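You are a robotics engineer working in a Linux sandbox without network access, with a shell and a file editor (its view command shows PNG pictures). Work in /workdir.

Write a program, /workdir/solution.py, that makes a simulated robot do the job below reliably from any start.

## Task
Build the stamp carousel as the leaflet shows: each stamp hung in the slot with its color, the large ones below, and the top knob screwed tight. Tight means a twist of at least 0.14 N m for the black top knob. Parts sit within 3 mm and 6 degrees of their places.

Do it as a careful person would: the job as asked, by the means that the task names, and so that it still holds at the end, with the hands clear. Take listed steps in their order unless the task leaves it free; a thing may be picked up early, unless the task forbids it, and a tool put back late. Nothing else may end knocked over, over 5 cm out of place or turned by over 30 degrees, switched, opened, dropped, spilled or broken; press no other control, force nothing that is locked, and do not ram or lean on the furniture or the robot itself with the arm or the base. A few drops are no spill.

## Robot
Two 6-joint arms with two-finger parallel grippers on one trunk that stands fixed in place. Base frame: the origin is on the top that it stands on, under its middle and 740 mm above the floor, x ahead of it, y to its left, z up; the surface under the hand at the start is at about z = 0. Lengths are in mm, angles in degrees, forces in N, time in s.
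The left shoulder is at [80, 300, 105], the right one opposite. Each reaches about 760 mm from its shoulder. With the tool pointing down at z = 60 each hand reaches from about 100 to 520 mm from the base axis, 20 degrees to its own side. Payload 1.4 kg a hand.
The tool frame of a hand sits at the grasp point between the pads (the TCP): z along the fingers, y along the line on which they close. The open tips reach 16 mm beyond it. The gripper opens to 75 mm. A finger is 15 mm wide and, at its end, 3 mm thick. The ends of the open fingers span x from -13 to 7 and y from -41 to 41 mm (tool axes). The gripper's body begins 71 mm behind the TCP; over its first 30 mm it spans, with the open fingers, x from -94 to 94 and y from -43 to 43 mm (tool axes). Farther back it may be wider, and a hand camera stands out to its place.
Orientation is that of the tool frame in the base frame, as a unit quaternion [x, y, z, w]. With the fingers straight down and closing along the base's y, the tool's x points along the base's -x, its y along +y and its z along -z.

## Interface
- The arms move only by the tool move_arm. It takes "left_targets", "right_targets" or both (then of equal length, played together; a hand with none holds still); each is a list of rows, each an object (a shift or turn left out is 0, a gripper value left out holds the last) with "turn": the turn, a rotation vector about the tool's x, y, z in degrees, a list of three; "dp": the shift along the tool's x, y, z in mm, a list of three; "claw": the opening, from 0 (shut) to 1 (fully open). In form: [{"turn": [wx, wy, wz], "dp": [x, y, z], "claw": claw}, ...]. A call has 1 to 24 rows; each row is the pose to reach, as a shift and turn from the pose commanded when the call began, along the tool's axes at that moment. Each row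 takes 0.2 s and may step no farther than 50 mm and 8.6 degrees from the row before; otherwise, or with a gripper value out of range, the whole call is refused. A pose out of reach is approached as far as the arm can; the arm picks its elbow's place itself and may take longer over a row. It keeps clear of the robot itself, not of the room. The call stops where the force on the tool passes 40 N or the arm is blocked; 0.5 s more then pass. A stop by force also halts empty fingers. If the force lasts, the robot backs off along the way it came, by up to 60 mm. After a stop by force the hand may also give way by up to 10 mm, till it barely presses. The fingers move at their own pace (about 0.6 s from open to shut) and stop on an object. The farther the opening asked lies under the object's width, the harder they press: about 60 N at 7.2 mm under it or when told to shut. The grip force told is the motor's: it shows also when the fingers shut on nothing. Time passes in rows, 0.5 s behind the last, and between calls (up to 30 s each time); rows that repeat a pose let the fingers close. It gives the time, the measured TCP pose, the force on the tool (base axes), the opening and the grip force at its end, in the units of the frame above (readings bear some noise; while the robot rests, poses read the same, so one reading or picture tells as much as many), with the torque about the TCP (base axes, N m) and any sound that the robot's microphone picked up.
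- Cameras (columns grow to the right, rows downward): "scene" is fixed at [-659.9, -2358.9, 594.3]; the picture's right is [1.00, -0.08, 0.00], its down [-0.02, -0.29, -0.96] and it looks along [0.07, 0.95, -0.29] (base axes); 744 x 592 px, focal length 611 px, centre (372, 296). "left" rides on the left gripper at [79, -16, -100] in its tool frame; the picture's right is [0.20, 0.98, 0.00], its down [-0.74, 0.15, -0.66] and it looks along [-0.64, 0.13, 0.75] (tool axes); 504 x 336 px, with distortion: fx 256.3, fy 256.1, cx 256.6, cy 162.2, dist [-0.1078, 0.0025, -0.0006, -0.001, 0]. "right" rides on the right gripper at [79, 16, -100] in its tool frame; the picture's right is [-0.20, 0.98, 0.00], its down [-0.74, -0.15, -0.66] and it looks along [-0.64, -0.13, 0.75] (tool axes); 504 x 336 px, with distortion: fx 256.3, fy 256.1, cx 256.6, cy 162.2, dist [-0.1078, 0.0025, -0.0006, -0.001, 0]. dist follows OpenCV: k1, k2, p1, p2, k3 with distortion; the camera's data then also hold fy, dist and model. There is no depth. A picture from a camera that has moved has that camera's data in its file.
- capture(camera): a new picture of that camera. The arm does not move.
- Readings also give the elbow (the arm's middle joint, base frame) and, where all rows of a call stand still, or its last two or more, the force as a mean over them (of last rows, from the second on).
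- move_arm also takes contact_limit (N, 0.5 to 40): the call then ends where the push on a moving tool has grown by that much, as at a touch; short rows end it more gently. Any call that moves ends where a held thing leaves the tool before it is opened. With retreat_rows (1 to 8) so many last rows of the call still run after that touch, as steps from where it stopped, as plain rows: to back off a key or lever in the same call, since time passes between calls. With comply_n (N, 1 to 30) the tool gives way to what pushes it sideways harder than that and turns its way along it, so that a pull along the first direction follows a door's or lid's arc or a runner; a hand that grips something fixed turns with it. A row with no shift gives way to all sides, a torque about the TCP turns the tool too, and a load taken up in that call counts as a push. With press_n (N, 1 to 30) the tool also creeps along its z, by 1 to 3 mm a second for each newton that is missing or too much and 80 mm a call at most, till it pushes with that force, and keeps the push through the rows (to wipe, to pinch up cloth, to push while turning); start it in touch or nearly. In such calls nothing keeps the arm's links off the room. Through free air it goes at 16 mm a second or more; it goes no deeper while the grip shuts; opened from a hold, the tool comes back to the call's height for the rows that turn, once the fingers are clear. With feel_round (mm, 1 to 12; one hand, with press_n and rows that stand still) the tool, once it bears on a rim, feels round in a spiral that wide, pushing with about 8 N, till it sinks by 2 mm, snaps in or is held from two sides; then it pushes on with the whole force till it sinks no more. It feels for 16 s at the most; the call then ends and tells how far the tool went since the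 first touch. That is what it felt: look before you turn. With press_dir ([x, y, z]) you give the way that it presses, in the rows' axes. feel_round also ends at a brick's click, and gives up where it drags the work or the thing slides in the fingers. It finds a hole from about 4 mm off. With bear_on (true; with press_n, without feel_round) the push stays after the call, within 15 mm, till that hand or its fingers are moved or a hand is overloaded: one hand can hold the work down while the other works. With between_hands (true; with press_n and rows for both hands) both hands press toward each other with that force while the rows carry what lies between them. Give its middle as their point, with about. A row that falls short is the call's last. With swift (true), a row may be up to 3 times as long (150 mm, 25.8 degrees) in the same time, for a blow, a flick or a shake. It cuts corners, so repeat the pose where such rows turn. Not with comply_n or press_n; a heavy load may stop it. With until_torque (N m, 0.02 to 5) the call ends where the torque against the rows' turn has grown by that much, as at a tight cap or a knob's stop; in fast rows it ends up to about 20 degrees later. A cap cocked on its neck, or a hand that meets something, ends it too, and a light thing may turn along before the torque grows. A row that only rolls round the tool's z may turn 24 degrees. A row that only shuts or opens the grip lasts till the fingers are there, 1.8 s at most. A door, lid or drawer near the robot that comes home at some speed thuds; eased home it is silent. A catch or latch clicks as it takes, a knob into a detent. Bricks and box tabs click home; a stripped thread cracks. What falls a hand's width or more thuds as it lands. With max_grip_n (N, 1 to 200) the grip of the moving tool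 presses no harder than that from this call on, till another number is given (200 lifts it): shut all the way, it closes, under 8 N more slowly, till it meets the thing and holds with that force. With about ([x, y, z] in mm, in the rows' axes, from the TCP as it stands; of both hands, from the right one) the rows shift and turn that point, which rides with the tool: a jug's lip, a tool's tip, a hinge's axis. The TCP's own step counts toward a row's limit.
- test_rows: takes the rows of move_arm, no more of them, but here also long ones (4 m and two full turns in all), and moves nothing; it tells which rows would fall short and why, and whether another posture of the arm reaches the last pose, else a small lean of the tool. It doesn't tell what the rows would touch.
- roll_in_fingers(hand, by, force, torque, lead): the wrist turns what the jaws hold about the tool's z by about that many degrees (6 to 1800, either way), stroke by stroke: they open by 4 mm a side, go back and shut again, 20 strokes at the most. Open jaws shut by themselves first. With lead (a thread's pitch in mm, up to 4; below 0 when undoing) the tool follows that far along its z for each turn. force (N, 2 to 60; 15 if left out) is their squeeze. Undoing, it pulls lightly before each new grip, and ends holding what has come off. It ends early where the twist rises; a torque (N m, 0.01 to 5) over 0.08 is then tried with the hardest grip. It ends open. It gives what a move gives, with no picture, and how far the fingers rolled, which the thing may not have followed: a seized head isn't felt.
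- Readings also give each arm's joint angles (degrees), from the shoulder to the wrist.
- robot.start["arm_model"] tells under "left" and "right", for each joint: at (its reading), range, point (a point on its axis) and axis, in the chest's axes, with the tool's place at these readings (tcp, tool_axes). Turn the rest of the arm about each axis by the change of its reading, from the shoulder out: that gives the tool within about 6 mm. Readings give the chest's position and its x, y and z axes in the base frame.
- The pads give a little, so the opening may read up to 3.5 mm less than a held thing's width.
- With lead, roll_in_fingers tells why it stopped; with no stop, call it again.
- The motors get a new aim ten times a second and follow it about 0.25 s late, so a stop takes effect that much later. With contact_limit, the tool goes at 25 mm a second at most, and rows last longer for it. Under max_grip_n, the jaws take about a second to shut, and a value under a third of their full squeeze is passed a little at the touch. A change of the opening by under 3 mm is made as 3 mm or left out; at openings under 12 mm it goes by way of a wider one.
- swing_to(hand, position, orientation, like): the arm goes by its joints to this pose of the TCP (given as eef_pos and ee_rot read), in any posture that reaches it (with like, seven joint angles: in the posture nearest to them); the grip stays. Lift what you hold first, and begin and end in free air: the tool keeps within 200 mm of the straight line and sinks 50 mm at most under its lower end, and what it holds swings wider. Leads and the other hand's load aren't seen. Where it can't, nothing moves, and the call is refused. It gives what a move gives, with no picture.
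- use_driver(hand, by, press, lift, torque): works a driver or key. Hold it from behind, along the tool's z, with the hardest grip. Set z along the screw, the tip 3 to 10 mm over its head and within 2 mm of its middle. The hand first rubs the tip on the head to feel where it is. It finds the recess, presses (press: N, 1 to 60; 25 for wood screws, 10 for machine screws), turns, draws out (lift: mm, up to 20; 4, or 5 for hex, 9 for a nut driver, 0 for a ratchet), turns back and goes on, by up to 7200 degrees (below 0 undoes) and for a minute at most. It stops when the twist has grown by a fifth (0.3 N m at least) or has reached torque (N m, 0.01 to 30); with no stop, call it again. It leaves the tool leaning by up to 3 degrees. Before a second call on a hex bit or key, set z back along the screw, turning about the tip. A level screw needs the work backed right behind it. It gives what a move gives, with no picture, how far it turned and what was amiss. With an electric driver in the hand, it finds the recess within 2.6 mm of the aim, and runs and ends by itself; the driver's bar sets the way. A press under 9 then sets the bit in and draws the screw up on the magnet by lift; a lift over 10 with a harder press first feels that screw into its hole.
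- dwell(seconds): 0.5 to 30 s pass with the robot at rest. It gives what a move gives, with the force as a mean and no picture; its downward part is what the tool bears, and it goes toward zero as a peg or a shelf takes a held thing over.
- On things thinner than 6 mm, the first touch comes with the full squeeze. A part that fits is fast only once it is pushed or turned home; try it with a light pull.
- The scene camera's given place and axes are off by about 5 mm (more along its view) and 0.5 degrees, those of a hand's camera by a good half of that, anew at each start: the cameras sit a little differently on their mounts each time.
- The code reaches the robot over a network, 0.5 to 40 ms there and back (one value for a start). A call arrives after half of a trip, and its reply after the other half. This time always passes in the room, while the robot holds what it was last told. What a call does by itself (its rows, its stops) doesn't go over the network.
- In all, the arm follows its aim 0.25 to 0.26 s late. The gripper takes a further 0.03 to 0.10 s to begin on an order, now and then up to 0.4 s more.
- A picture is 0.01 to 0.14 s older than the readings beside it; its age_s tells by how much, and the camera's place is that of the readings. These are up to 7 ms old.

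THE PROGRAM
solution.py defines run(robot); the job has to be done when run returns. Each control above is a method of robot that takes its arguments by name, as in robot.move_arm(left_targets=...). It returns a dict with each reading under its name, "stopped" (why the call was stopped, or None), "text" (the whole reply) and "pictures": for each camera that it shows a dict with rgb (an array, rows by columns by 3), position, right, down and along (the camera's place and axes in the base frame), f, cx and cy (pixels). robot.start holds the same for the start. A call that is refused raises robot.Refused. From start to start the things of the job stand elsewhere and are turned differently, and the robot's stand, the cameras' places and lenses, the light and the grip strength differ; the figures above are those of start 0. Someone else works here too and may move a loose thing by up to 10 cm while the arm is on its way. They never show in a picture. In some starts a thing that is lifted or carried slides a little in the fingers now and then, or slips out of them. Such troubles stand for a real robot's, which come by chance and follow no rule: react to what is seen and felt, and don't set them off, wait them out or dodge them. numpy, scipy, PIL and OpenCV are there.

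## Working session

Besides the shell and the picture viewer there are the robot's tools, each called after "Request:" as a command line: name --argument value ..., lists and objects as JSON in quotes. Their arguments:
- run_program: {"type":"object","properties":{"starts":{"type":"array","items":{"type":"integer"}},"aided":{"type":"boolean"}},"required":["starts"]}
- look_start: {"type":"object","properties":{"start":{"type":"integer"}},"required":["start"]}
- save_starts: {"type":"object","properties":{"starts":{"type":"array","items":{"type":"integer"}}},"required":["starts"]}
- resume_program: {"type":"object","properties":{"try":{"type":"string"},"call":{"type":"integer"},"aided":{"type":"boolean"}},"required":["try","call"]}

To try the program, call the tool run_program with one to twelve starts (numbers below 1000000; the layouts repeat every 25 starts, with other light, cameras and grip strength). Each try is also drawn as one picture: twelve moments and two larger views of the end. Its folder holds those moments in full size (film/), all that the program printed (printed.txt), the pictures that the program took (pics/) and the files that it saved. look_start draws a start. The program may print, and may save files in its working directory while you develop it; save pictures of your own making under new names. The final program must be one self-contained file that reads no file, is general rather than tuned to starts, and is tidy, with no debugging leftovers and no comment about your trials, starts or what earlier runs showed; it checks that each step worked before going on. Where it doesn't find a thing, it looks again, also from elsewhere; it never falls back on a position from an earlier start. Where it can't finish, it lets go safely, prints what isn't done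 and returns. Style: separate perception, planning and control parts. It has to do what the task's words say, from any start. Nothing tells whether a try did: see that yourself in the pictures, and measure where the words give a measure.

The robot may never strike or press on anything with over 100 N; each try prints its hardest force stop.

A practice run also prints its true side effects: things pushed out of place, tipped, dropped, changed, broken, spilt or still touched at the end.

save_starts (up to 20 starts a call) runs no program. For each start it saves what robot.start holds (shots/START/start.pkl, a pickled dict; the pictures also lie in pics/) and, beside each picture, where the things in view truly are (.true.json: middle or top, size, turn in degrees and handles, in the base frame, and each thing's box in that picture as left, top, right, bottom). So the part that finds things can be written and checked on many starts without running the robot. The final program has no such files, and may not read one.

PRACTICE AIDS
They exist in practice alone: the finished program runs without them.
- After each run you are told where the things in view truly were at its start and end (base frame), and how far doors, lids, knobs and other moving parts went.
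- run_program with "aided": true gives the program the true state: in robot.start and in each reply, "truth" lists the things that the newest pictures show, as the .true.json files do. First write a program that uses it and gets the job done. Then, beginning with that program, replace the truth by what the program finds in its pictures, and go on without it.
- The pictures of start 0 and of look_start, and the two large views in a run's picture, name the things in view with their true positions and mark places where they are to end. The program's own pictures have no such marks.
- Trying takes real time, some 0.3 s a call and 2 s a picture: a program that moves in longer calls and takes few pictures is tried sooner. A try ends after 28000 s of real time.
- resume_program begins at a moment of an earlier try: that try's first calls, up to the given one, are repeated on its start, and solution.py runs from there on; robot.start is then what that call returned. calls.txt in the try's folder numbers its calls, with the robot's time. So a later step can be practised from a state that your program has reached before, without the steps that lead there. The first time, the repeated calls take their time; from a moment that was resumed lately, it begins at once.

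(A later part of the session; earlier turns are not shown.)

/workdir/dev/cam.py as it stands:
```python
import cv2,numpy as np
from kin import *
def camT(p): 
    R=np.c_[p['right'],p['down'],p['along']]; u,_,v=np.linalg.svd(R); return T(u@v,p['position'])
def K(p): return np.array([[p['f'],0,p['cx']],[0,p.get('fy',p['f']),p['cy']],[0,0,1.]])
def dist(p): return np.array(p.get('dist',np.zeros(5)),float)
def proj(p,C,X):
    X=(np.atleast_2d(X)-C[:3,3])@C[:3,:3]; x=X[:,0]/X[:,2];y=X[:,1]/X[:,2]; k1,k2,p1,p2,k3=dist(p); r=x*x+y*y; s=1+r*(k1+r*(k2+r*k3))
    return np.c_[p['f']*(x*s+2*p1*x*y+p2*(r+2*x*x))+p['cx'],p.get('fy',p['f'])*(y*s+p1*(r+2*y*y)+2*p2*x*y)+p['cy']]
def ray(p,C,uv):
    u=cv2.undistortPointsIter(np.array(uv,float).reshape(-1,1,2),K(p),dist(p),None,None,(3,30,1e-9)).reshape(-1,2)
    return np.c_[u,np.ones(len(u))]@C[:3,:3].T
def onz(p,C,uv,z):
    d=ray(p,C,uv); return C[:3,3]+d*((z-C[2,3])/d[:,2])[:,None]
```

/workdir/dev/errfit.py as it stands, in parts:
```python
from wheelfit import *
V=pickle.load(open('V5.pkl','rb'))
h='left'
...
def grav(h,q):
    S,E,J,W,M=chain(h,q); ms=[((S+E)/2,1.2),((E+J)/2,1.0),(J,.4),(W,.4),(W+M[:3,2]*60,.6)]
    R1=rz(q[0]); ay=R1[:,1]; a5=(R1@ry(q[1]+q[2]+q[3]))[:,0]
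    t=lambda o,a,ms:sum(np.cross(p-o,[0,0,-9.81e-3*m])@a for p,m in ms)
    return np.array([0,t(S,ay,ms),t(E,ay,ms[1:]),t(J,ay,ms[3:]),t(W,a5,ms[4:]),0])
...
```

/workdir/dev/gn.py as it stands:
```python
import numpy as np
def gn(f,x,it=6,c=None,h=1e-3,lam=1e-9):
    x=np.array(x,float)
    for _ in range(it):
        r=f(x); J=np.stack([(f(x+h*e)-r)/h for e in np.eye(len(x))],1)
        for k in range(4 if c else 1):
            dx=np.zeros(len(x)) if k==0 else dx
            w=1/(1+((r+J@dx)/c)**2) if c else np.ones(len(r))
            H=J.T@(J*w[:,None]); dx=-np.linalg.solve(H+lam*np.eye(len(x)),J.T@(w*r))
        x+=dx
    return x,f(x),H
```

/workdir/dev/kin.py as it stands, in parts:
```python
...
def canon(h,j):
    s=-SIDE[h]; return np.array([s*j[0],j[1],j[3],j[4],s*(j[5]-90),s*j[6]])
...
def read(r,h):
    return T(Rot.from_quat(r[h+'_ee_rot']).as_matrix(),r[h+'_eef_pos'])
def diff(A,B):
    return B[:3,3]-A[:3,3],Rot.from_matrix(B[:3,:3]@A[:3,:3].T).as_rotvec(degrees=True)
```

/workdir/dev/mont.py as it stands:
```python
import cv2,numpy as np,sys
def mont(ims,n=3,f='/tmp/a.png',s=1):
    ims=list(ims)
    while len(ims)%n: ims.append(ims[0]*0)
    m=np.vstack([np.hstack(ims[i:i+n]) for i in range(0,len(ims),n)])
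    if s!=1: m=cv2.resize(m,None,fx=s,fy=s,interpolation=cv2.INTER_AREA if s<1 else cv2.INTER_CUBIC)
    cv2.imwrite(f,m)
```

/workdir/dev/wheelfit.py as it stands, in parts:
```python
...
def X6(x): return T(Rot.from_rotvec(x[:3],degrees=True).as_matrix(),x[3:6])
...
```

Request:
run_program --starts '[6,31,56,81]' --aided true

```text
start 6: the program ran to its end; ended at 590 s after 302 calls; force stops 0; side effects: sc large green is still touched; sc small red is still touched; picture: runs/007_start6/film.png
truly, at the start (base frame, mm): long wooden sleeve middle [389.0, -147.0, 33.0], turned -24.0 degrees; large stamp wheel middle [454.0, 260.0, 15.0], turned -80.0 degrees; large red stamp middle [286.0, 144.0, 32.0], turned 24.0 degrees; large blue stamp middle [277.0, 347.0, 32.0], turned 88.0 degrees; large purple stamp middle [188.0, 199.0, 32.0], turned 134.0 degrees; large green stamp middle [417.0, 412.0, 32.0], turned 13.0 degrees; large pink stamp middle [180.0, 258.0, 32.0], turned 84.0 degrees; large orange stamp middle [215.0, 81.0, 32.0], turned -63.0 degrees; short wooden sleeve middle [460.0, 92.0, 23.0], turned 71.0 degrees; small stamp wheel middle [454.0, -294.0, 15.0], turned -5.0 degrees; small black stamp middle [226.0, -165.0, 29.0], turned 141.0 degrees; small orange stamp middle [486.0, -47.0, 29.0], turned -144.0 degrees; small green stamp middle [140.0, -298.0, 29.0], turned -172.0 degrees; small red stamp middle [279.0, -108.0, 29.0], turned 112.0 degrees; small blue stamp middle [159.0, -49.0, 29.0], turned -54.0 degrees; small yellow stamp middle [340.0, -104.0, 29.0], turned -54.0 degrees
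truly, at the end (base frame, mm): long wooden sleeve middle [389.0, -147.0, 33.0], turned -24.0 degrees; large stamp wheel middle [454.0, 260.0, 15.0], turned -80.0 degrees; large red stamp middle [286.0, 144.0, 32.0], turned 24.0 degrees; large blue stamp middle [277.0, 347.0, 32.0], turned 88.0 degrees; large yellow stamp middle [214.0, 419.0, 32.0], turned -128.0 degrees; large purple stamp middle [188.0, 199.0, 32.0], turned 134.0 degrees; large green stamp middle [306.0, 299.0, 148.0], turned -16.0 degrees; large pink stamp middle [180.0, 258.0, 32.0], turned 84.0 degrees; large teal stamp middle [152.0, 417.0, 32.0], turned -136.0 degrees; large orange stamp middle [215.0, 81.0, 32.0], turned -63.0 degrees; short wooden sleeve middle [460.0, 92.0, 23.0], turned 71.0 degrees; small stamp wheel middle [454.0, -294.0, 15.0], turned -5.0 degrees; small black stamp middle [226.0, -165.0, 29.0], turned 141.0 degrees; small orange stamp middle [486.0, -47.0, 29.0], turned -144.0 degrees; small green stamp middle [140.0, -298.0, 29.0], turned -172.0 degrees; small red stamp middle [298.0, -303.0, 143.0], turned 102.0 degrees
22.3 21.2
125.15169429779053
19.7 21.0
275.4625496864319

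start 31: the program ran to its end; ended at 591 s after 302 calls; force stops 0; side effects: sc large green is still touched; sc small red is still touched; picture: runs/007_start31/film.png
truly, at the start (base frame, mm): long wooden sleeve middle [389.0, -147.0, 33.0], turned -24.0 degrees; large stamp wheel middle [454.0, 260.0, 15.0], turned -80.0 degrees; large red stamp middle [286.0, 144.0, 32.0], turned 24.0 degrees; large blue stamp middle [277.0, 347.0, 32.0], turned 88.0 degrees; large purple stamp middle [188.0, 199.0, 32.0], turned 134.0 degrees; large green stamp middle [417.0, 412.0, 32.0], turned 13.0 degrees; large pink stamp middle [180.0, 258.0, 32.0], turned 84.0 degrees; large orange stamp middle [215.0, 81.0, 32.0], turned -63.0 degrees; short wooden sleeve middle [460.0, 92.0, 23.0], turned 71.0 degrees; small stamp wheel middle [454.0, -294.0, 15.0], turned -5.0 degrees; small black stamp middle [226.0, -165.0, 29.0], turned 141.0 degrees; small orange stamp middle [486.0, -47.0, 29.0], turned -144.0 degrees; small green stamp middle [140.0, -298.0, 29.0], turned -172.0 degrees; small red stamp middle [279.0, -108.0, 29.0], turned 112.0 degrees; small blue stamp middle [159.0, -49.0, 29.0], turned -54.0 degrees; small yellow stamp middle [340.0, -104.0, 29.0], turned -54.0 degrees
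truly, at the end (base frame, mm): long wooden sleeve middle [389.0, -147.0, 33.0], turned -24.0 degrees; large stamp wheel middle [454.0, 260.0, 15.0], turned -80.0 degrees; large red stamp middle [286.0, 144.0, 32.0], turned 24.0 degrees; large blue stamp middle [277.0, 347.0, 32.0], turned 88.0 degrees; large yellow stamp middle [214.0, 419.0, 32.0], turned -128.0 degrees; large purple stamp middle [188.0, 199.0, 32.0], turned 134.0 degrees; large green stamp middle [303.0, 298.0, 148.0], turned -15.0 degrees; large pink stamp middle [180.0, 258.0, 32.0], turned 84.0 degrees; large teal stamp middle [152.0, 417.0, 32.0], turned -136.0 degrees; large orange stamp middle [215.0, 81.0, 32.0], turned -63.0 degrees; short wooden sleeve middle [460.0, 92.0, 23.0], turned 71.0 degrees; small stamp wheel middle [454.0, -294.0, 15.0], turned -5.0 degrees; small black stamp middle [226.0, -165.0, 29.0], turned 141.0 degrees; small orange stamp middle [486.0, -47.0, 29.0], turned -144.0 degrees; small green stamp middle [140.0, -298.0, 29.0], turned -172.0 degrees; small red stamp middle [299.0, -303.0, 144.0], turned 102.0 degrees
21.6 21.6
119.59879875183105
19.8 20.7
276.9821546077728

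start 56: the program ran to its end; ended at 584 s after 303 calls; force stops 0; side effects: sc large green is still touched; sc small red is still touched; picture: runs/007_start56/film.png
truly, at the start (base frame, mm): long wooden sleeve middle [389.0, -147.0, 33.0], turned -24.0 degrees; large stamp wheel middle [454.0, 260.0, 15.0], turned -80.0 degrees; large red stamp middle [286.0, 144.0, 32.0], turned 24.0 degrees; large blue stamp middle [277.0, 347.0, 32.0], turned 88.0 degrees; large yellow stamp middle [214.0, 419.0, 32.0], turned -128.0 degrees; large purple stamp middle [188.0, 199.0, 32.0], turned 134.0 degrees; large green stamp middle [417.0, 412.0, 32.0], turned 13.0 degrees; large pink stamp middle [180.0, 258.0, 32.0], turned 84.0 degrees; large orange stamp middle [215.0, 81.0, 32.0], turned -63.0 degrees; short wooden sleeve middle [460.0, 92.0, 23.0], turned 71.0 degrees; small stamp wheel middle [454.0, -294.0, 15.0], turned -5.0 degrees; small black stamp middle [226.0, -165.0, 29.0], turned 141.0 degrees; small orange stamp middle [486.0, -47.0, 29.0], turned -144.0 degrees; small green stamp middle [140.0, -298.0, 29.0], turned -172.0 degrees; small red stamp middle [279.0, -108.0, 29.0], turned 112.0 degrees; small yellow stamp middle [340.0, -104.0, 29.0], turned -54.0 degrees
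truly, at the end (base frame, mm): long wooden sleeve middle [389.0, -147.0, 33.0], turned -24.0 degrees; large stamp wheel middle [410.0, 288.0, 15.0], turned -80.0 degrees; large blue stamp middle [277.0, 347.0, 32.0], turned 88.0 degrees; large yellow stamp middle [214.0, 419.0, 32.0], turned -128.0 degrees; large purple stamp middle [188.0, 199.0, 32.0], turned 134.0 degrees; large green stamp middle [304.0, 298.0, 146.0], turned -15.0 degrees; large pink stamp middle [180.0, 258.0, 32.0], turned 84.0 degrees; large teal stamp middle [152.0, 417.0, 32.0], turned -136.0 degrees; short wooden sleeve middle [460.0, 92.0, 23.0], turned 71.0 degrees; small stamp wheel middle [454.0, -294.0, 15.0], turned -5.0 degrees; small black stamp middle [226.0, -165.0, 29.0], turned 141.0 degrees; small orange stamp middle [486.0, -47.0, 29.0], turned -144.0 degrees; small green stamp middle [140.0, -298.0, 29.0], turned -172.0 degrees; small red stamp middle [300.0, -303.0, 144.0], turned 101.0 degrees; small yellow stamp middle [340.0, -104.0, 29.0], turned -54.0 degrees; black top knob middle [341.0, -303.0, 15.0], turned -49.0 degrees
22.3 21.5
118.42721056938171
19.6 20.7
274.9575481414795

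start 81: the program ran to its end; ended at 583 s after 303 calls; force stops 0; side effects: sc large green is still touched; sc small red is still touched; picture: runs/007_start81/film.png
truly, at the start (base frame, mm): long wooden sleeve middle [389.0, -147.0, 33.0], turned -24.0 degrees; large stamp wheel middle [454.0, 260.0, 15.0], turned -80.0 degrees; large red stamp middle [286.0, 144.0, 32.0], turned 24.0 degrees; large blue stamp middle [277.0, 347.0, 32.0], turned 88.0 degrees; large yellow stamp middle [214.0, 419.0, 32.0], turned -128.0 degrees; large purple stamp middle [188.0, 199.0, 32.0], turned 134.0 degrees; large green stamp middle [417.0, 412.0, 32.0], turned 13.0 degrees; large pink stamp middle [180.0, 258.0, 32.0], turned 84.0 degrees; large teal stamp middle [152.0, 417.0, 32.0], turned -136.0 degrees; large orange stamp middle [215.0, 81.0, 32.0], turned -63.0 degrees; short wooden sleeve middle [460.0, 92.0, 23.0], turned 71.0 degrees; small stamp wheel middle [454.0, -294.0, 15.0], turned -5.0 degrees; small black stamp middle [226.0, -165.0, 29.0], turned 141.0 degrees; small orange stamp middle [486.0, -47.0, 29.0], turned -144.0 degrees; small red stamp middle [279.0, -108.0, 29.0], turned 112.0 degrees; small blue stamp middle [159.0, -49.0, 29.0], turned -54.0 degrees
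truly, at the end (base frame, mm): long wooden sleeve middle [389.0, -147.0, 33.0], turned -24.0 degrees; large stamp wheel middle [454.0, 260.0, 15.0], turned -80.0 degrees; large red stamp middle [286.0, 144.0, 32.0], turned 24.0 degrees; large blue stamp middle [277.0, 347.0, 32.0], turned 88.0 degrees; large yellow stamp middle [214.0, 419.0, 32.0], turned -128.0 degrees; large purple stamp middle [188.0, 199.0, 32.0], turned 134.0 degrees; large green stamp middle [304.0, 298.0, 150.0], turned -10.0 degrees; large pink stamp middle [180.0, 258.0, 32.0], turned 84.0 degrees; large teal stamp middle [152.0, 417.0, 32.0], turned -136.0 degrees; large orange stamp middle [215.0, 81.0, 32.0], turned -63.0 degrees; short wooden sleeve middle [460.0, 92.0, 23.0], turned 71.0 degrees; small stamp wheel middle [454.0, -294.0, 15.0], turned -5.0 degrees; small black stamp middle [226.0, -165.0, 29.0], turned 141.0 degrees; small orange stamp middle [486.0, -47.0, 29.0], turned -144.0 degrees; small red stamp middle [298.0, -303.0, 145.0], turned 101.0 degrees; small blue stamp middle [159.0, -49.0, 29.0], turned -54.0 degrees
21.8 22.2
111.98871970176697
17.6 20.9
255.28063225746155
```

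```bash
cd /workdir/dev; ls -l --time-style=full-iso ../runs/007*/log.pkl; cat > an7.py <<'E'
from wheelfit import *
from errfit import grav
def load(s,h):
    name='large green stamp' if h=='left' else 'small red stamp'
    L=pickle.load(open(f'../runs/007_start{s}/log.pkl','rb'))['log']; out=[]
    for l in L:
        if l.get('h')==h and l['tag'] in('far','fix1','fix2'):
            t=[t for t in l['r']['truth'] if t['name']==name]
            q=(canon(h,l['r'][h+'_joint angles'])+ik(h,read(l['r'],h)))/2
            out.append(dict(tag=l['tag'],q=q,des=l['des'],cmd=ik(h,l['cmd'][h]),t=t[0] if t else None))
    return out
if __name__=='__main__':
  for s in (6,31,56,81):
    for h in SIDE:
        A=load(s,h)
        print(s,h,sum(a['t'] is not None for a in A))
        for tag in ('far','fix1','fix2'):
            B=[a for a in A if a['tag']==tag]; e=np.array([a['q']-a['des'] for a in B]); p=np.array([diff(fk(h,a['des']),fk(h,a['q']))[0] for a in B])
            if s<40: print('  ',tag,e.mean(0),e.std(0),p.mean(0),p.std(0))
        B=[a for a in A if a['tag']=='far']; lag=np.array([a['cmd']-a['q'] for a in B]); sg=np.sign([a['cmd']-a['des']-[-.05,0,-.3,0,0,0] for a in B]); G=np.array([grav(h,a['q']) for a in B])
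        for j in range(6):
            X=np.c_[sg[:,j],np.ones(len(B)),sg[:,j]*abs(G[:,j]),G[:,j]]; c=np.linalg.lstsq(X,lag[:,j],rcond=None)[0]
            if s in(6,81): print('     j',j,c,(X@c-lag[:,j]).std().round(2),G[:,j].mean().round(1),G[:,j].std().round(1))
  print([a['t'] for a in A[:3]])
E
python3 an7.py
```

```text
-rw-r--r-- 1 agent agent 16123728 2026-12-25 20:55:49.291659093 +0000 ../runs/007_start31/log.pkl
-rw-r--r-- 1 agent agent 16128094 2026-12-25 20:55:47.095659013 +0000 ../runs/007_start56/log.pkl
-rw-r--r-- 1 agent agent 16141898 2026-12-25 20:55:47.499659028 +0000 ../runs/007_start6/log.pkl
-rw-r--r-- 1 agent agent 16128135 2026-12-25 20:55:27.571658299 +0000 ../runs/007_start81/log.pkl
[[   0.2    -0.74   -0.64   78.91]
 [   0.98    0.15    0.13  -16.47]
 [   0.     -0.66    0.75 -101.39]
 [   0.      0.      0.      1.  ]] [0.32 0.42 0.18]
6 left 116
   far [ 0.03 -0.07 -0.04  0.08 -0.01  0.04] [0.17 0.45 0.3  0.55 0.22 0.33] [-0.26  0.12  0.05] [1.87 0.84 2.36]
   fix1 [ 0.05  0.3   0.02 -0.05  0.03  0.18] [0.13 0.44 0.26 0.25 0.17 0.29] [ 0.56  0.36 -0.99] [1.19 0.8  1.49]
   fix2 [-0.   -0.18  0.05  0.04  0.    0.01] [0.14 0.41 0.22 0.18 0.18 0.32] [-0.43 -0.27  0.22] [1.13 0.81 1.48]
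     j 0 [ 0.49 -0.08  0.    0.  ] 0.16 0.0 0.0
     j 1 [ 0.4   0.07  0.13 -0.06] 0.18 4.2 2.4
     j 2 [ 0.07 -2.54  0.21  0.47] 0.27 4.8 0.2
     j 3 [ 0.99 -0.1   0.4   0.16] 0.55 0.4 0.2
     j 4 [ 1.12 -0.    0.86 -0.92] 0.17 -0.0 0.1
     j 5 [ 0.89 -0.07  0.    0.  ] 0.2 0.0 0.0
6 right 116
   far [-0.08  0.03 -0.13  0.13 -0.04 -0.02] [0.13 0.38 0.32 0.34 0.32 0.28] [-0.05 -0.39  0.23] [1.41 0.95 1.91]
   fix1 [ 0.04  0.23 -0.06  0.04  0.11 -0.01] [0.14 0.34 0.19 0.14 0.28 0.3 ] [ 0.31 -0.26 -0.75] [0.77 0.85 1.58]
   fix2 [-0.01 -0.1  -0.02  0.05 -0.05 -0.03] [0.16 0.39 0.16 0.12 0.26 0.27] [-0.24  0.14  0.3 ] [0.69 1.14 1.69]
     j 0 [0.4  0.03 0.   0.  ] 0.13 0.0 0.0
     j 1 [ 0.37 -0.15  0.16 -0.02] 0.18 4.2 2.2
     j 2 [ 0.94 -0.47  0.04  0.06] 0.26 4.9 0.2
     j 3 [ 1.07  0.14  0.37 -0.64] 0.27 0.4 0.2
     j 4 [ 0.89  0.04  0.49 -0.84] 0.14 -0.0 0.1
     j 5 [0.94 0.02 0.   0.  ] 0.18 0.0 0.0
31 left 116
   far [ 0.05 -0.03 -0.22  0.18  0.02  0.07] [0.23 0.43 0.33 0.64 0.21 0.38] [-0.06  0.09  0.74] [2.08 1.06 2.42]
   fix1 [ 0.06  0.33 -0.14  0.11  0.05 -0.04] [0.19 0.34 0.22 0.27 0.15 0.34] [ 0.48  0.24 -0.48] [1.28 0.87 1.2 ]
   fix2 [ 0.03 -0.29 -0.01  0.09 -0.01  0.02] [0.17 0.44 0.27 0.15 0.21 0.34] [-0.9   0.07  0.95] [0.94 0.87 1.53]
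31 right 116
   far [-0.06  0.04 -0.16  0.05 -0.03 -0.01] [0.21 0.44 0.36 0.32 0.3  0.3 ] [ 0.37 -0.38  0.35] [1.41 1.13 1.8 ]
   fix1 [-0.01  0.33 -0.16  0.06 -0.02 -0.01] [0.19 0.37 0.28 0.23 0.26 0.26] [ 0.63 -0.17 -0.62] [0.72 0.99 1.49]
   fix2 [ 0.02 -0.01 -0.19  0.1  -0.06  0.01] [0.18 0.32 0.23 0.2  0.33 0.35] [0.18 0.21 0.62] [0.92 1.01 1.52]
56 left 116
56 right 116
81 left 116
     j 0 [ 0.46 -0.01  0.    0.  ] 0.13 0.0 0.0
     j 1 [ 0.45 -0.02  0.12 -0.03] 0.16 4.2 2.4
     j 2 [ 0.45 -0.68  0.13  0.1 ] 0.3 4.8 0.2
     j 3 [ 0.99 -0.2   0.35  0.21] 0.52 0.4 0.2
     j 4 [ 1.14  0.01  0.99 -0.32] 0.16 -0.0 0.1
     j 5 [ 0.9  -0.03  0.    0.  ] 0.17 0.0 0.0
81 right 116
     j 0 [ 0.4  -0.02  0.    0.  ] 0.11 0.0 0.0
     j 1 [ 0.4  -0.09  0.14 -0.03] 0.17 4.2 2.2
     j 2 [ 0.47  0.07  0.13 -0.05] 0.23 4.9 0.2
     j 3 [ 1.05  0.13  0.38 -0.41] 0.25 0.4 0.2
     j 4 [ 0.86 -0.03  1.03 -0.37] 0.14 -0.0 0.1
     j 5 [ 0.97 -0.03  0.    0.  ] 0.19 0.0 0.0
[{'name': 'small red stamp', 'centre': [404.0, -325.0, 169.0], 'size': [25.0, 19.0, 58.0], 'yaw': 32.0, 'tilt': 17, 'foot_top_z': [138.0, 201.0]}, {'name': 'small red stamp', 'centre': [334.0, -279.0, 199.0], 'size': [25.0, 19.0, 58.0], 'yaw': 84.0, 'tilt': 23, 'foot_top_z': [168.0, 231.0]}, {'name': 'small red stamp', 'centre': [399.0, -264.0, 124.0], 'size': [25.0, 19.0, 58.0], 'yaw': 141.0, 'tilt': 32, 'foot_top_z': [93.0, 155.0]}]
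```

```bash
cd /workdir/dev; sed -i 's/^V=pickle.load/if __name__=="__main__": pass\nV=pickle.load/; s/^print(mount.*$//' errfit.py; cat > an7b.py <<'E'
from an7 import *
def fkx(h,q,g):
    # g: geometry errors: base xyz, base rx ry, L1, L2, L3
    B=T(rx(g[3])@ry(g[4]),np.array([60,300*SIDE[h],0])+g[:3])
    R1=rz(q[0]); S=np.array([0,0,105.])+R1@[20,0,0]
    d=lambda a:R1@[np.sin(a*D),0,np.cos(a*D)]
    E=S+(264+g[5])*d(q[1]); J=E+(252.24+g[6])*d(q[1]+q[2]-13.76); ph=q[1]+q[2]+q[3]; W=J+(74+g[7])*d(ph)
    R=R1@ry(ph)@rx(q[4])@rz(q[5])
    return B@T(R,W+R@OFF)
def fit(A,h,sig):
    G=[grav(h,a['q']) for a in A]; Sg=[np.clip((a['cmd']-a['q'])/[.4,.8,1,1,1,.9],-1,1) for a in A]
    sig=np.concatenate([sig[k] for k in ('off','flex','back','gain','geo')]+[[99]*6]); act=sig>0
    def res(y):
        x=np.zeros(len(sig)); x[act]=y; o=[]
        for a,g,sg in zip(A,G,Sg):
            q=a['q']+x[:6]+x[6:12]*g+x[12:18]*sg+x[18:24]*(a['q']-[0,30,70,60,0,0])/100
            M=fkx(h,q,x[24:32])@X6(x[32:38])@X0
            t=a['t']; yaw=np.arctan2(M[1,0],M[0,0])/D; tilt=np.arccos(M[2,2])/D
            o.append(np.r_[M[:3,3]-t['centre'],(yaw-t['yaw']+180)%360-180,tilt-t['tilt']])
        return np.r_[np.concatenate(o),y/sig[act]*.35]
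    a=min(A,key=lambda a:a['t']['tilt']); X0=inv(fk(h,a['q']))@T(rz(a['t']['yaw']),a['t']['centre'])
    y,f,H=gn(res,np.zeros(act.sum()),it=4,c=1.5); x=np.zeros(len(sig)); x[act]=y; sd=np.zeros(len(sig)); sd[act]=.35*np.sqrt(np.diag(np.linalg.inv(H)))
    r=f[:5*len(A)].reshape(-1,5)
    return x,sd,r
Z=[0]*6
base=dict(off=[5]*6,flex=Z,back=Z,gain=Z,geo=[0]*8)
if __name__=='__main__':
  for s,h in [(6,'left'),(6,'right'),(31,'left'),(81,'right')]:
    A=[a for a in load(s,h) if a['tag']=='far']
    print('=====',s,h)
    for nm,ch in [('off',{}),('flex',dict(flex=[0,1,1,3,3,0])),('flex+back',dict(flex=[0,1,1,3,3,0],back=[.5]*6)),('+gain',dict(flex=[0,1,1,3,3,0],back=[.5]*6,gain=[3]*6)),('+geo',dict(flex=[0,1,1,3,3,0],back=[.5]*6,geo=[10,10,10,1,1,5,5,5]))]:
        x,sd,r=fit(A,h,{**base,**ch}); print(nm,'rms',r.std(0))
        for k,sl in (('off',slice(0,6)),('flex',slice(6,12)),('back',slice(12,18)),('gain',slice(18,24)),('geo',slice(24,32))):
            if sd[sl].any() and (nm!='flex'): print('    ',k,x[sl],'+-',sd[sl])
E
python3 an7b.py
```

```text
===== 6 left
off rms [0.89 4.13 3.19 2.39 0.9 ]
     off [ 0.7  -0.38  0.7  -1.5   0.92 -0.  ] +- [0.03 0.04 0.07 0.06 0.05 4.99]
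flex rms [1.13 4.28 1.68 2.3  0.72]
flex+back rms [1.08 4.04 1.57 2.33 0.72]
     off [ 0.99 -3.69  4.55 -2.93  1.52  0.  ] +- [0.03 0.09 0.28 0.11 0.05 4.99]
     flex [ 0.    0.3  -0.4  -0.63  5.29  0.  ] +- [0.   0.01 0.05 0.09 0.54 0.  ]
     back [ 0.26 -0.1  -0.14 -0.04  0.25 -0.12] +- [0.01 0.01 0.01 0.01 0.03 0.06]
+gain rms [1.39 1.41 1.19 2.42 0.85]
     off [ 0.42  1.01 -1.72 -1.55  1.04  0.01] +- [0.03 0.91 0.67 0.22 0.04 4.99]
     flex [ 0.   -0.34  0.74 -0.81  3.96  0.  ] +- [0.   0.1  0.13 0.11 1.66 0.  ]
     back [-0.17 -0.06 -0.07 -0.03 -0.14  0.03] +- [0.01 0.01 0.01 0.01 0.02 0.07]
     gain [ 5.21  8.19 -1.13 -1.5   0.26  0.04] +- [0.08 1.33 0.09 0.37 0.87 0.18]
+geo rms [0.42 0.39 0.38 2.38 0.39]
     off [ 0.61 -0.02 -0.19 -4.02  1.39  0.  ] +- [0.03 0.17 0.6  0.14 0.04 4.99]
     flex [0.   0.04 0.04 0.12 3.6  0.  ] +- [0.   0.01 0.09 0.22 0.68 0.  ]
     back [-0.17 -0.01 -0.05 -0.05 -0.12  0.02] +- [0.01 0.01 0.01 0.01 0.02 0.05]
     geo [-16.72   0.66   0.35   0.04  -0.39   0.01   0.25  -3.26] +- [0.46 0.19 1.05 0.04 0.14 0.18 0.61 1.24]
===== 6 right
off rms [1.17 2.38 2.06 1.69 1.07]
     off [ 0.25  0.09 -0.29  0.89  1.22  0.  ] +- [0.03 0.04 0.06 0.06 0.04 4.99]
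flex rms [1.   2.45 1.58 1.7  1.  ]
flex+back rms [0.96 1.82 1.55 1.64 1.02]
     off [ 0.38  1.69 -0.64  1.48  1.22  0.  ] +- [0.03 0.09 0.28 0.1  0.04 4.99]
     flex [ 0.   -0.14 -0.11  0.93  0.52  0.  ] +- [0.   0.01 0.05 0.07 0.45 0.  ]
     back [-0.38 -0.09 -0.03 -0.05 -0.07 -0.12] +- [0.01 0.01 0.01 0.01 0.02 0.05]
+gain rms [0.88 0.99 1.48 1.63 0.99]
     off [ 0.26 -1.02  1.34 -0.23  1.3   0.  ] +- [0.03 0.87 0.65 0.21 0.04 4.99]
     flex [ 0.    0.17 -0.28  1.22 -0.18  0.  ] +- [0.   0.1  0.13 0.09 1.7  0.  ]
     back [-0.2  -0.09 -0.05 -0.09 -0.15 -0.13] +- [0.01 0.01 0.01 0.01 0.02 0.06]
     gain [-2.19 -3.85  0.32  2.49  1.33 -0.59] +- [0.07 1.3  0.09 0.38 0.9  0.17]
+geo rms [0.65 0.69 0.94 1.63 0.83]
     off [0.35 1.64 0.19 2.52 1.63 0.  ] +- [0.03 0.17 0.65 0.14 0.04 4.99]
     flex [ 0.    0.02 -0.07 -0.01  0.83  0.  ] +- [0.   0.01 0.1  0.23 0.6  0.  ]
     back [-0.21 -0.1  -0.05 -0.07 -0.15 -0.01] +- [0.01 0.01 0.01 0.01 0.02 0.05]
     geo [13.13  1.78 -5.51  0.41 -2.1   0.17 -0.28 -1.37] +- [0.45 0.18 1.09 0.04 0.15 0.19 0.54 1.15]
===== 31 left
off rms [0.9  4.14 3.18 2.83 0.8 ]
     off [ 0.64 -0.29  0.74 -1.43  0.74 -0.  ] +- [0.03 0.04 0.07 0.06 0.05 4.99]
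flex rms [1.19 4.28 1.77 2.78 0.67]
flex+back rms [1.21 4.09 1.65 3.09 0.65]
     off [ 1.05 -3.44  4.31 -2.98  1.55  0.  ] +- [0.03 0.09 0.3  0.12 0.05 4.99]
     flex [ 0.    0.28 -0.38 -0.3   3.43  0.  ] +- [0.   0.01 0.05 0.09 0.56 0.  ]
     back [ 0.33 -0.09 -0.17 -0.02 -0.02 -1.13] +- [0.01 0.02 0.01 0.01 0.03 0.06]
+gain rms [1.39 1.33 1.25 3.16 0.79]
     off [ 0.43  1.29 -2.21 -1.76  1.02  0.01] +- [0.03 0.91 0.68 0.22 0.04 4.99]
     flex [ 0.   -0.37  0.8  -0.71 -1.59  0.  ] +- [0.   0.1  0.13 0.11 1.68 0.  ]
     back [-0.18 -0.04 -0.06  0.   -0.26 -0.24] +- [0.01 0.02 0.01 0.01 0.02 0.07]
     gain [ 5.48  8.19 -1.25 -1.82 -1.37 -2.39] +- [0.08 1.34 0.09 0.38 0.87 0.2 ]
+geo rms [0.44 0.38 0.31 2.86 0.32]
     off [ 0.71 -0.33  0.68 -4.45  1.42  0.  ] +- [0.03 0.17 0.6  0.14 0.04 4.99]
     flex [ 0.    0.05 -0.07  0.54  1.19  0.  ] +- [0.   0.01 0.09 0.22 0.7  0.  ]
     back [-0.16 -0.   -0.03 -0.02 -0.22 -0.29] +- [0.01 0.01 0.01 0.01 0.02 0.06]
     geo [-17.51   0.1    2.41  -0.02  -0.21  -0.46   0.85  -1.43] +- [0.47 0.2  1.06 0.04 0.14 0.18 0.62 1.25]
===== 81 right
off rms [1.12 2.34 1.83 0.44 0.68]
     off [ 0.28  0.14 -0.35  1.05  1.33  0.  ] +- [0.03 0.04 0.07 0.06 0.04 4.99]
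flex rms [0.94 2.43 1.18 0.43 0.65]
flex+back rms [0.85 1.75 1.14 0.43 0.68]
     off [ 0.37  1.66 -1.79  1.71  1.28  0.  ] +- [0.03 0.09 0.28 0.1  0.04 4.99]
     flex [ 0.   -0.13  0.08  0.97  0.38  0.  ] +- [0.   0.01 0.05 0.07 0.43 0.  ]
     back [-0.37 -0.09 -0.01 -0.05 -0.12 -0.1 ] +- [0.01 0.01 0.01 0.01 0.02 0.05]
+gain rms [0.73 0.89 1.09 0.49 0.62]
     off [ 0.28 -1.53  0.41 -0.15  1.34  0.  ] +- [0.03 0.86 0.65 0.2  0.04 4.99]
     flex [ 0.    0.24 -0.13  1.32  1.09  0.  ] +- [0.   0.1  0.13 0.09 1.71 0.  ]
     back [-0.21 -0.11 -0.04 -0.1  -0.13 -0.04] +- [0.01 0.01 0.01 0.01 0.02 0.05]
     gain [-2.01 -4.6   0.41  2.73  2.2  -0.81] +- [0.06 1.28 0.09 0.38 0.9  0.16]
+geo rms [0.38 0.42 0.34 0.39 0.33]
     off [ 0.37  1.56 -0.95  2.79  1.64  0.  ] +- [0.03 0.16 0.63 0.14 0.04 4.99]
     flex [0.   0.04 0.11 0.21 1.12 0.  ] +- [0.   0.01 0.1  0.21 0.57 0.  ]
     back [-0.21 -0.12 -0.06 -0.08 -0.11  0.01] +- [0.01 0.01 0.01 0.01 0.02 0.04]
     geo [13.28  1.37 -4.92  0.34 -2.16  0.03 -0.13 -0.23] +- [0.43 0.18 1.04 0.03 0.14 0.19 0.52 1.11]
```

```bash
cd /workdir/dev; cat > an7c.py <<'E'
from an7b import *
for s in (6,31,56,81):
  for h in SIDE:
    A=[a for a in load(s,h) if a['tag']=='far']
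    x,sd,r=fit(A,h,{**base,**dict(flex=[0,.2,.05,.5,1,0],back=[.3]*6,geo=[20,20,20,3,3,0,0,0])})
    print(s,h,'rms',r.std(0),'off',x[:5],'flex',x[7:11],'back',x[12:18],'base',x[24:29])
    if r.std(0).max()>.6: print('   yaw',r[::2,3].round().astype(int).tolist(),'\n   tilt',r[::2,4].round().astype(int).tolist(),'\n   z',r[::2,2].round().astype(int).tolist())
E
python3 an7c.py; python3 - <<'E'
import pickle
from mont import *
L=pickle.load(open('../runs/007_start6/log.pkl','rb'))['log']
P=[l for l in L if l['name']=='capture']
ims=[list(l['r']['pictures'].values())[0]['rgb'][...,::-1] for l in P]
print([(i,l['tag']) for i,l in enumerate(P)])
mont([ims[i] for i in (0,2,3,9,10,22)],3)
E
```

```text
6 left rms [0.42 0.4  0.38 2.4  0.4 ] off [ 0.6  -0.28 -0.19 -4.11  1.4 ] flex [0.04 0.04 0.42 2.  ] back [-0.17 -0.01 -0.05 -0.05 -0.13 -0.01] base [-17.22   0.58   1.86   0.    -0.22]
   yaw [-12, -4, -4, -4, -3, -4, -4, -4, -1, -1, -1, -1, -1, -1, -1, -2, 0, -1, -1, 1, 1, 1, 2, 1, 1, 1, 1, 1, 0, 1, 1, 1, 1, 1, 1] 
   tilt [0, -1, -1, 0, 0, 0, 0, 0, -1, 0, 0, -1, 0, 0, -1, 0, 0, -1, 0, 0, 0, 0, 0, 1, 1, 0, 0, 0, 0, 0, 1, 0, 0, 1, 0] 
   z [0, 0, 0, 0, -1, 0, 0, 0, 0, 0, -1, 0, -1, 0, 0, 0, 0, 0, 0, 0, 0, 0, 0, 0, 0, 1, 0, 0, 0, 1, 0, -1, 0, 0, 0]
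6 right rms [0.65 0.69 0.93 1.64 0.83] off [0.34 1.47 0.07 2.54 1.63] flex [ 0.03 -0.04  0.14  0.31] back [-0.21 -0.09 -0.05 -0.07 -0.15 -0.02] base [12.96  1.82 -4.89  0.43 -2.05]
   yaw [6, 3, 3, 3, 3, 3, 3, 3, 1, 1, 1, 0, 1, 1, -1, -1, -1, 0, -1, 0, 0, 0, 0, -1, -1, -1, 0, 0, 0, 0, 0, 0, -1, -1, 0] 
   tilt [-4, -1, -1, -1, 1, 0, -1, -1, 0, 0, 0, 0, 0, 1, 0, 0, 0, 0, 0, 0, 0, 1, 0, 0, 1, 1, 0, 0, 1, 0, 0, 1, 1, 1, 0] 
   z [-4, 0, -1, 0, -1, -1, 0, -2, -1, 0, 0, -1, 0, -1, 1, 0, 0, 0, 1, 0, 0, 1, 1, 0, 1, 1, 0, 0, 1, 0, 0, 1, 0, 0, 0]
31 left rms [0.44 0.38 0.34 2.86 0.31] off [ 0.7  -0.24 -0.03 -4.38  1.43] flex [0.04 0.03 0.56 0.59] back [-0.16 -0.01 -0.03 -0.03 -0.22 -0.25] base [-17.71   0.16   2.19  -0.03  -0.14]
   yaw [-7, -7, -7, -3, -4, -4, -3, -3, -3, -4, -4, -3, -4, -3, -3, -3, -3, -4, -3, 0, 1, 1, 1, 1, 1, 1, 2, 1, 1, 1, 1, 1, 3, 3, 3] 
   tilt [-1, 0, 0, 0, 0, 0, 0, 0, -1, 0, 0, 0, 0, 0, 1, 0, 0, 0, 0, 0, 0, 0, 0, 0, 0, 0, 0, 0, 0, 0, 0, 0, 0, 0, 0] 
   z [1, -1, -1, 0, 0, 0, 0, 0, 0, 0, 0, 0, 0, 0, 0, 0, 0, 0, 0, 0, 0, 0, 0, 0, 0, 1, 0, 0, 0, 0, 0, 0, 0, 0, 0]
31 right rms [0.49 0.54 0.82 1.84 0.69] off [0.42 1.32 0.48 2.55 1.74] flex [ 0.03 -0.11  0.03  0.04] back [-0.21 -0.07 -0.05 -0.07 -0.13  0.07] base [13.34  1.86 -5.75  0.49 -2.06]
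   yaw [5, 4, 4, 5, 5, 1, 1, 1, 1, 1, 1, 1, 1, 2, 1, 0, 0, 1, 1, -1, 0, -1, -1, -1, -1, -1, -1, -1, 0, -1, 0, -1, -1, -1, 0] 
   tilt [-1, -1, -1, -1, 1, 0, 0, -1, -1, -1, 0, -1, 0, 1, -1, 1, 1, 0, 1, 1, 0, 0, 0, 1, 0, 0, 0, -1, 0, 1, 0, 0, 1, 0, 0] 
   z [-1, 0, 0, 0, -1, 0, 0, -2, -1, 0, 0, 0, -1, -1, -1, 1, 0, 0, 0, -1, 1, 0, 0, 0, 0, 1, 0, 1, 1, 1, 1, 1, 1, 0, 1]
56 left rms [0.52 0.52 0.41 4.8  0.61] off [ 0.68 -0.05 -0.46 -4.15  1.43] flex [0.03 0.07 0.34 0.73] back [-0.15 -0.03 -0.04 -0.04 -0.13 -0.11] base [-17.51   0.39   0.95   0.03  -0.3 ]
   yaw [-11, -11, -11, -10, -11, -11, -10, -10, -9, -10, -9, -9, -9, -9, -4, -5, -4, -5, 0, 0, 0, 0, 0, 1, 0, 0, 0, 0, 0, 1, 0, 0, 1, 0, 1] 
   tilt [0, -1, -2, -2, 0, -1, -2, 0, 0, 0, -1, 0, -1, 0, 0, 0, 0, 0, 0, 0, 0, 0, 0, 0, 0, 1, 1, 0, 1, 1, 1, 1, 0, -1, 1] 
   z [0, -1, -1, 0, -1, -1, 0, 0, 0, 0, -1, 0, 0, 1, 0, 0, 1, 0, 0, 0, 0, 0, 0, -1, 0, 1, 0, 0, -1, 0, 0, 0, 0, 0, 0]
56 right rms [0.65 0.84 0.87 1.43 0.99] off [ 0.45  1.58 -0.17  2.49  1.74] flex [0.06 0.01 0.48 0.72] back [-0.22 -0.14 -0.06 -0.07 -0.12 -0.04] base [13.6   1.23 -3.64  0.33 -2.33]
   yaw [4, 0, -2, 1, 2, 1, 1, 1, 1, 1, 1, 0, 1, 1, 1, 0, 1, 0, 1, 0, -1, -1, -1, -1, -1, -2, -2, -2, -2, -2, -2, -2, -2, -2, -2] 
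   tilt [-4, -4, -1, 0, 1, 0, 0, 0, 0, 0, 0, 0, 0, 0, 0, 0, 1, 1, 1, 0, 0, 1, 0, 0, 0, 1, 0, 0, 0, 1, 0, 1, 0, 0, 1] 
   z [-3, -3, -2, 0, 0, 0, 0, -1, 0, 0, 0, 0, 0, 1, 0, 0, 0, -1, 0, 0, 1, 0, 0, 0, 0, 1, 0, 0, 0, 0, 0, 0, 0, 0, 0]
81 left rms [0.41 0.44 0.35 0.58 0.33] off [ 0.64 -0.2  -0.27 -4.34  1.43] flex [0.03 0.06 0.29 0.14] back [-0.17 -0.01 -0.05 -0.03 -0.17 -0.08] base [-18.08   0.25   1.38  -0.09  -0.1 ]
81 right rms [0.38 0.42 0.34 0.39 0.33] off [ 0.37  1.55 -0.52  2.73  1.64] flex [0.04 0.04 0.26 0.87] back [-0.21 -0.12 -0.05 -0.08 -0.11  0.01] base [13.29  1.36 -4.55  0.34 -2.16]
[(0, 'finger75'), (1, 'finger50'), (2, 'finger25'), (3, 'finger0'), (4, 'finger75'), (5, 'wheel'), (6, 'wheel'), (7, 'wheel'), (8, 'wheel'), (9, 'pre'), (10, 'held'), (11, 'held'), (12, 'finger75'), (13, 'finger50'), (14, 'finger25'), (15, 'finger0'), (16, 'finger75'), (17, 'wheel'), (18, 'wheel'), (19, 'wheel'), (20, 'wheel'), (21, 'pre'), (22, 'held'), (23, 'held')]
```

View /tmp/a.png

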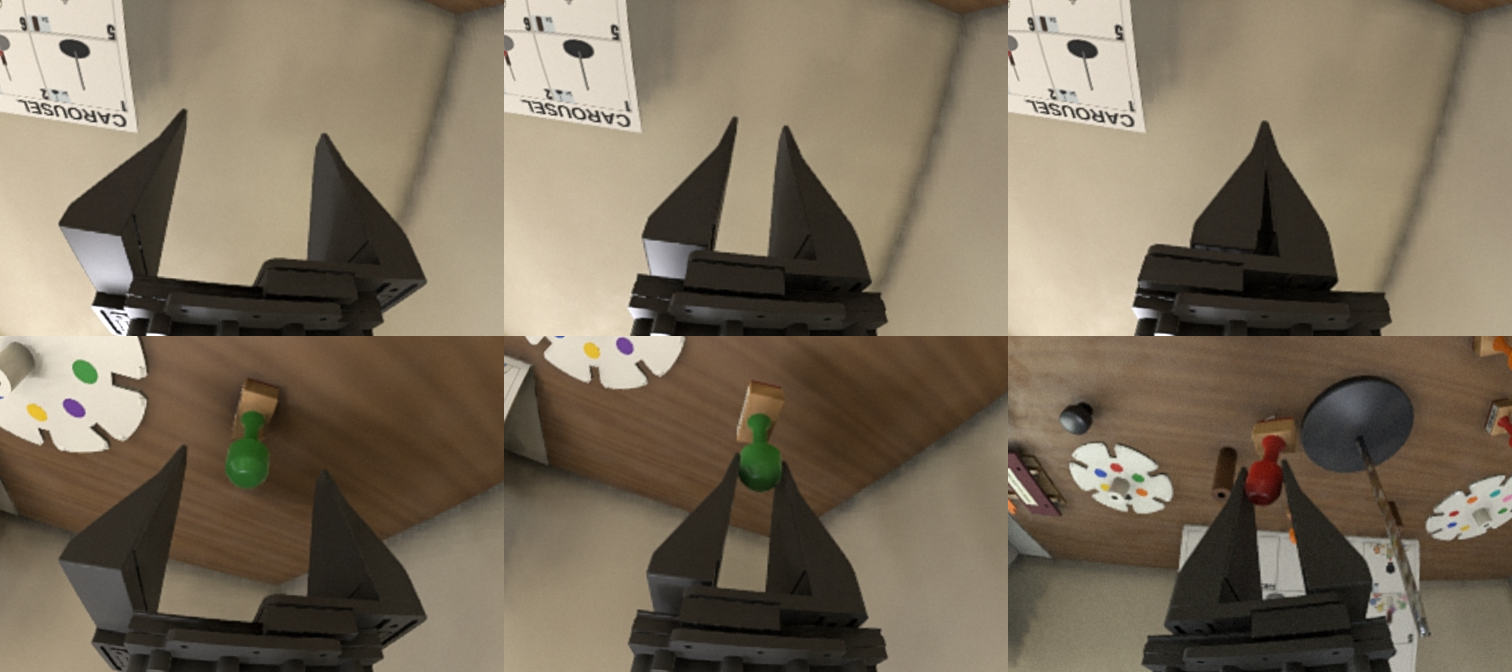

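```bash
cd /workdir/dev; cat > fing.py <<'E'
from wheelfit import *
def nominal(h):
    s=SIDE[h]; R=np.c_[[.203*s,.979,0],[-.739,.152*s,-.656],[-.642,.134*s,.755]]; u,_,v=np.linalg.svd(R); return T(u@v,[79,-16*s,-100])
if __name__=='__main__':
  L=pickle.load(open('../runs/007_start81/log.pkl','rb'))['log']
  ims=[]
  for i,l in enumerate(L):
    if l['name']=='capture' and l['tag'] in('finger75','finger25') and L[i-2]['tag']!='finger0':
        h,p=list(l['r']['pictures'].items())[0]
        g=cv2.GaussianBlur(p['rgb'].mean(2).astype(np.float32),(0,0),.6)
        big=cv2.resize(g,None,fx=4,fy=4,interpolation=cv2.INTER_CUBIC)
        m=(big<(np.median(g[150:200,245:255] if '75' in l['tag'] else g[150:200,100:110])+50)/2).astype(np.uint8)
        c=max(cv2.findContours(m,cv2.RETR_EXTERNAL,cv2.CHAIN_APPROX_NONE)[0],key=cv2.contourArea)
        a=(cv2.approxPolyDP(c,3,True)[:,0]+.5)/4-.5
        print(h,L[i-1]['r'][h+'_width'],[tuple(x) for x in a.round(1).tolist() if x[1]<285])
        ims.append(cv2.resize((np.clip(p['rgb'][90:,40:460,::-1]/255.,0,1)**.6*255).astype(np.uint8),None,fx=2,fy=2,interpolation=cv2.INTER_CUBIC))
  mont(ims,2)
E
python3 fing.py
```

```text
left 74.9 [(48.4, 232.6), (48.6, 234.4), (51.6, 236.4), (102.9, 244.4), (111.9, 247.4), (126.1, 283.6), (408.6, 250.4), (396.9, 230.1), (389.9, 223.6), (347.9, 173.6), (328.4, 140.9), (324.9, 136.9), (322.1, 137.1), (320.1, 138.9), (315.4, 150.1), (313.9, 157.1), (310.4, 190.9), (304.1, 270.6), (302.9, 272.1), (268.1, 270.6), (260.1, 272.6), (256.6, 276.1), (151.6, 281.9), (181.6, 136.9), (183.1, 114.4), (180.4, 111.9), (176.4, 113.4), (149.9, 143.9), (100.1, 181.1), (63.4, 210.4), (58.1, 216.1)]
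left 25.0 [(503.4, -0.4), (396.9, -0.4), (398.6, 1.4), (403.6, 2.1), (408.6, 6.9), (427.9, 13.9), (429.4, 17.4), (432.4, 19.9), (444.6, 24.9), (449.9, 30.4), (452.1, 36.1), (450.4, 39.6), (449.9, 47.1), (448.4, 48.9), (447.1, 59.4), (445.1, 62.4), (443.4, 68.6), (443.9, 70.9), (438.6, 84.4), (438.1, 94.6), (433.1, 106.9), (433.1, 110.9), (429.4, 121.6), (428.1, 133.1), (421.9, 146.9), (421.4, 153.1), (417.1, 162.4), (415.4, 172.6), (409.6, 184.1), (406.6, 198.4), (398.4, 217.4), (393.9, 232.1), (392.1, 233.6), (391.1, 241.4), (382.4, 256.4), (381.4, 260.6), (370.1, 281.1), (366.9, 283.4), (362.9, 284.1), (353.6, 250.9), (348.6, 238.6), (297.4, 164.9), (282.6, 130.1), (280.1, 128.9), (277.1, 130.4), (272.4, 146.9), (267.4, 187.1), (264.9, 224.1), (263.6, 228.6), (263.1, 242.9), (260.1, 267.6), (256.1, 268.9), (206.6, 263.9), (204.9, 262.6), (230.1, 130.4), (230.6, 121.6), (227.1, 119.9), (224.1, 122.1), (208.4, 151.6), (137.1, 224.9), (129.4, 243.1), (129.4, 248.9), (159.1, 253.6), (166.9, 253.9), (172.4, 255.9), (183.9, 257.1), (187.1, 259.6), (178.1, 263.1), (176.4, 265.6), (174.1, 282.1), (384.4, 282.6), (385.9, 267.1), (388.9, 264.4), (390.6, 260.6), (392.9, 248.9), (396.1, 247.6), (397.6, 245.4), (402.1, 220.6), (407.9, 215.4), (408.9, 202.4), (417.6, 185.9), (417.9, 182.9), (423.6, 175.4), (424.1, 163.9), (425.9, 156.4), (433.6, 137.6), (433.9, 133.1), (436.9, 127.1), (439.1, 116.6), (441.4, 111.4), (446.1, 105.4), (445.9, 96.6), (447.9, 87.1), (450.9, 80.6), (451.6, 74.1), (454.9, 71.1), (456.9, 59.4), (459.9, 56.6), (458.9, 50.4), (464.1, 48.6), (464.9, 38.1), (468.4, 35.6), (469.4, 31.6), (474.1, 25.9), (477.1, 25.6), (478.6, 22.9), (484.9, 20.4), (487.4, 17.6), (503.4, 14.6)]
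right 74.9 [(441.1, 228.9), (433.9, 215.4), (428.9, 209.1), (347.4, 143.4), (323.9, 114.1), (320.9, 113.1), (317.9, 115.9), (320.1, 138.9), (349.4, 278.1), (348.6, 282.1), (241.4, 269.6), (234.9, 265.9), (226.9, 265.1), (202.1, 266.1), (192.9, 157.4), (186.4, 140.4), (183.9, 138.1), (181.6, 138.1), (176.4, 144.1), (159.1, 172.6), (130.4, 205.1), (127.1, 211.6), (120.4, 217.1), (99.4, 243.9), (96.4, 236.9), (95.4, 230.4), (92.9, 225.9), (93.6, 221.4), (84.9, 221.1), (77.9, 223.4), (87.4, 252.1), (89.6, 252.6), (91.6, 251.4), (94.4, 256.1), (368.4, 284.9), (380.1, 243.1), (392.1, 240.1), (439.9, 233.1), (441.1, 231.6)]
right 25.0 [(276.4, 122.6), (274.4, 122.1), (272.4, 124.1), (274.1, 142.1), (279.4, 163.4), (279.6, 169.9), (296.9, 254.6), (296.4, 257.4), (293.9, 258.9), (265.1, 261.1), (260.9, 262.4), (245.4, 263.4), (243.1, 261.9), (237.1, 189.4), (231.6, 146.6), (226.6, 132.1), (223.6, 131.1), (220.1, 136.4), (207.1, 165.9), (163.1, 225.9), (155.4, 238.4), (366.6, 280.9), (364.1, 280.4), (334.6, 284.4), (324.6, 284.4), (322.1, 282.6), (321.1, 267.1), (325.4, 251.9), (331.6, 249.4), (353.9, 246.1), (362.6, 243.6), (357.4, 225.4), (354.9, 221.1), (290.9, 152.1)]
```

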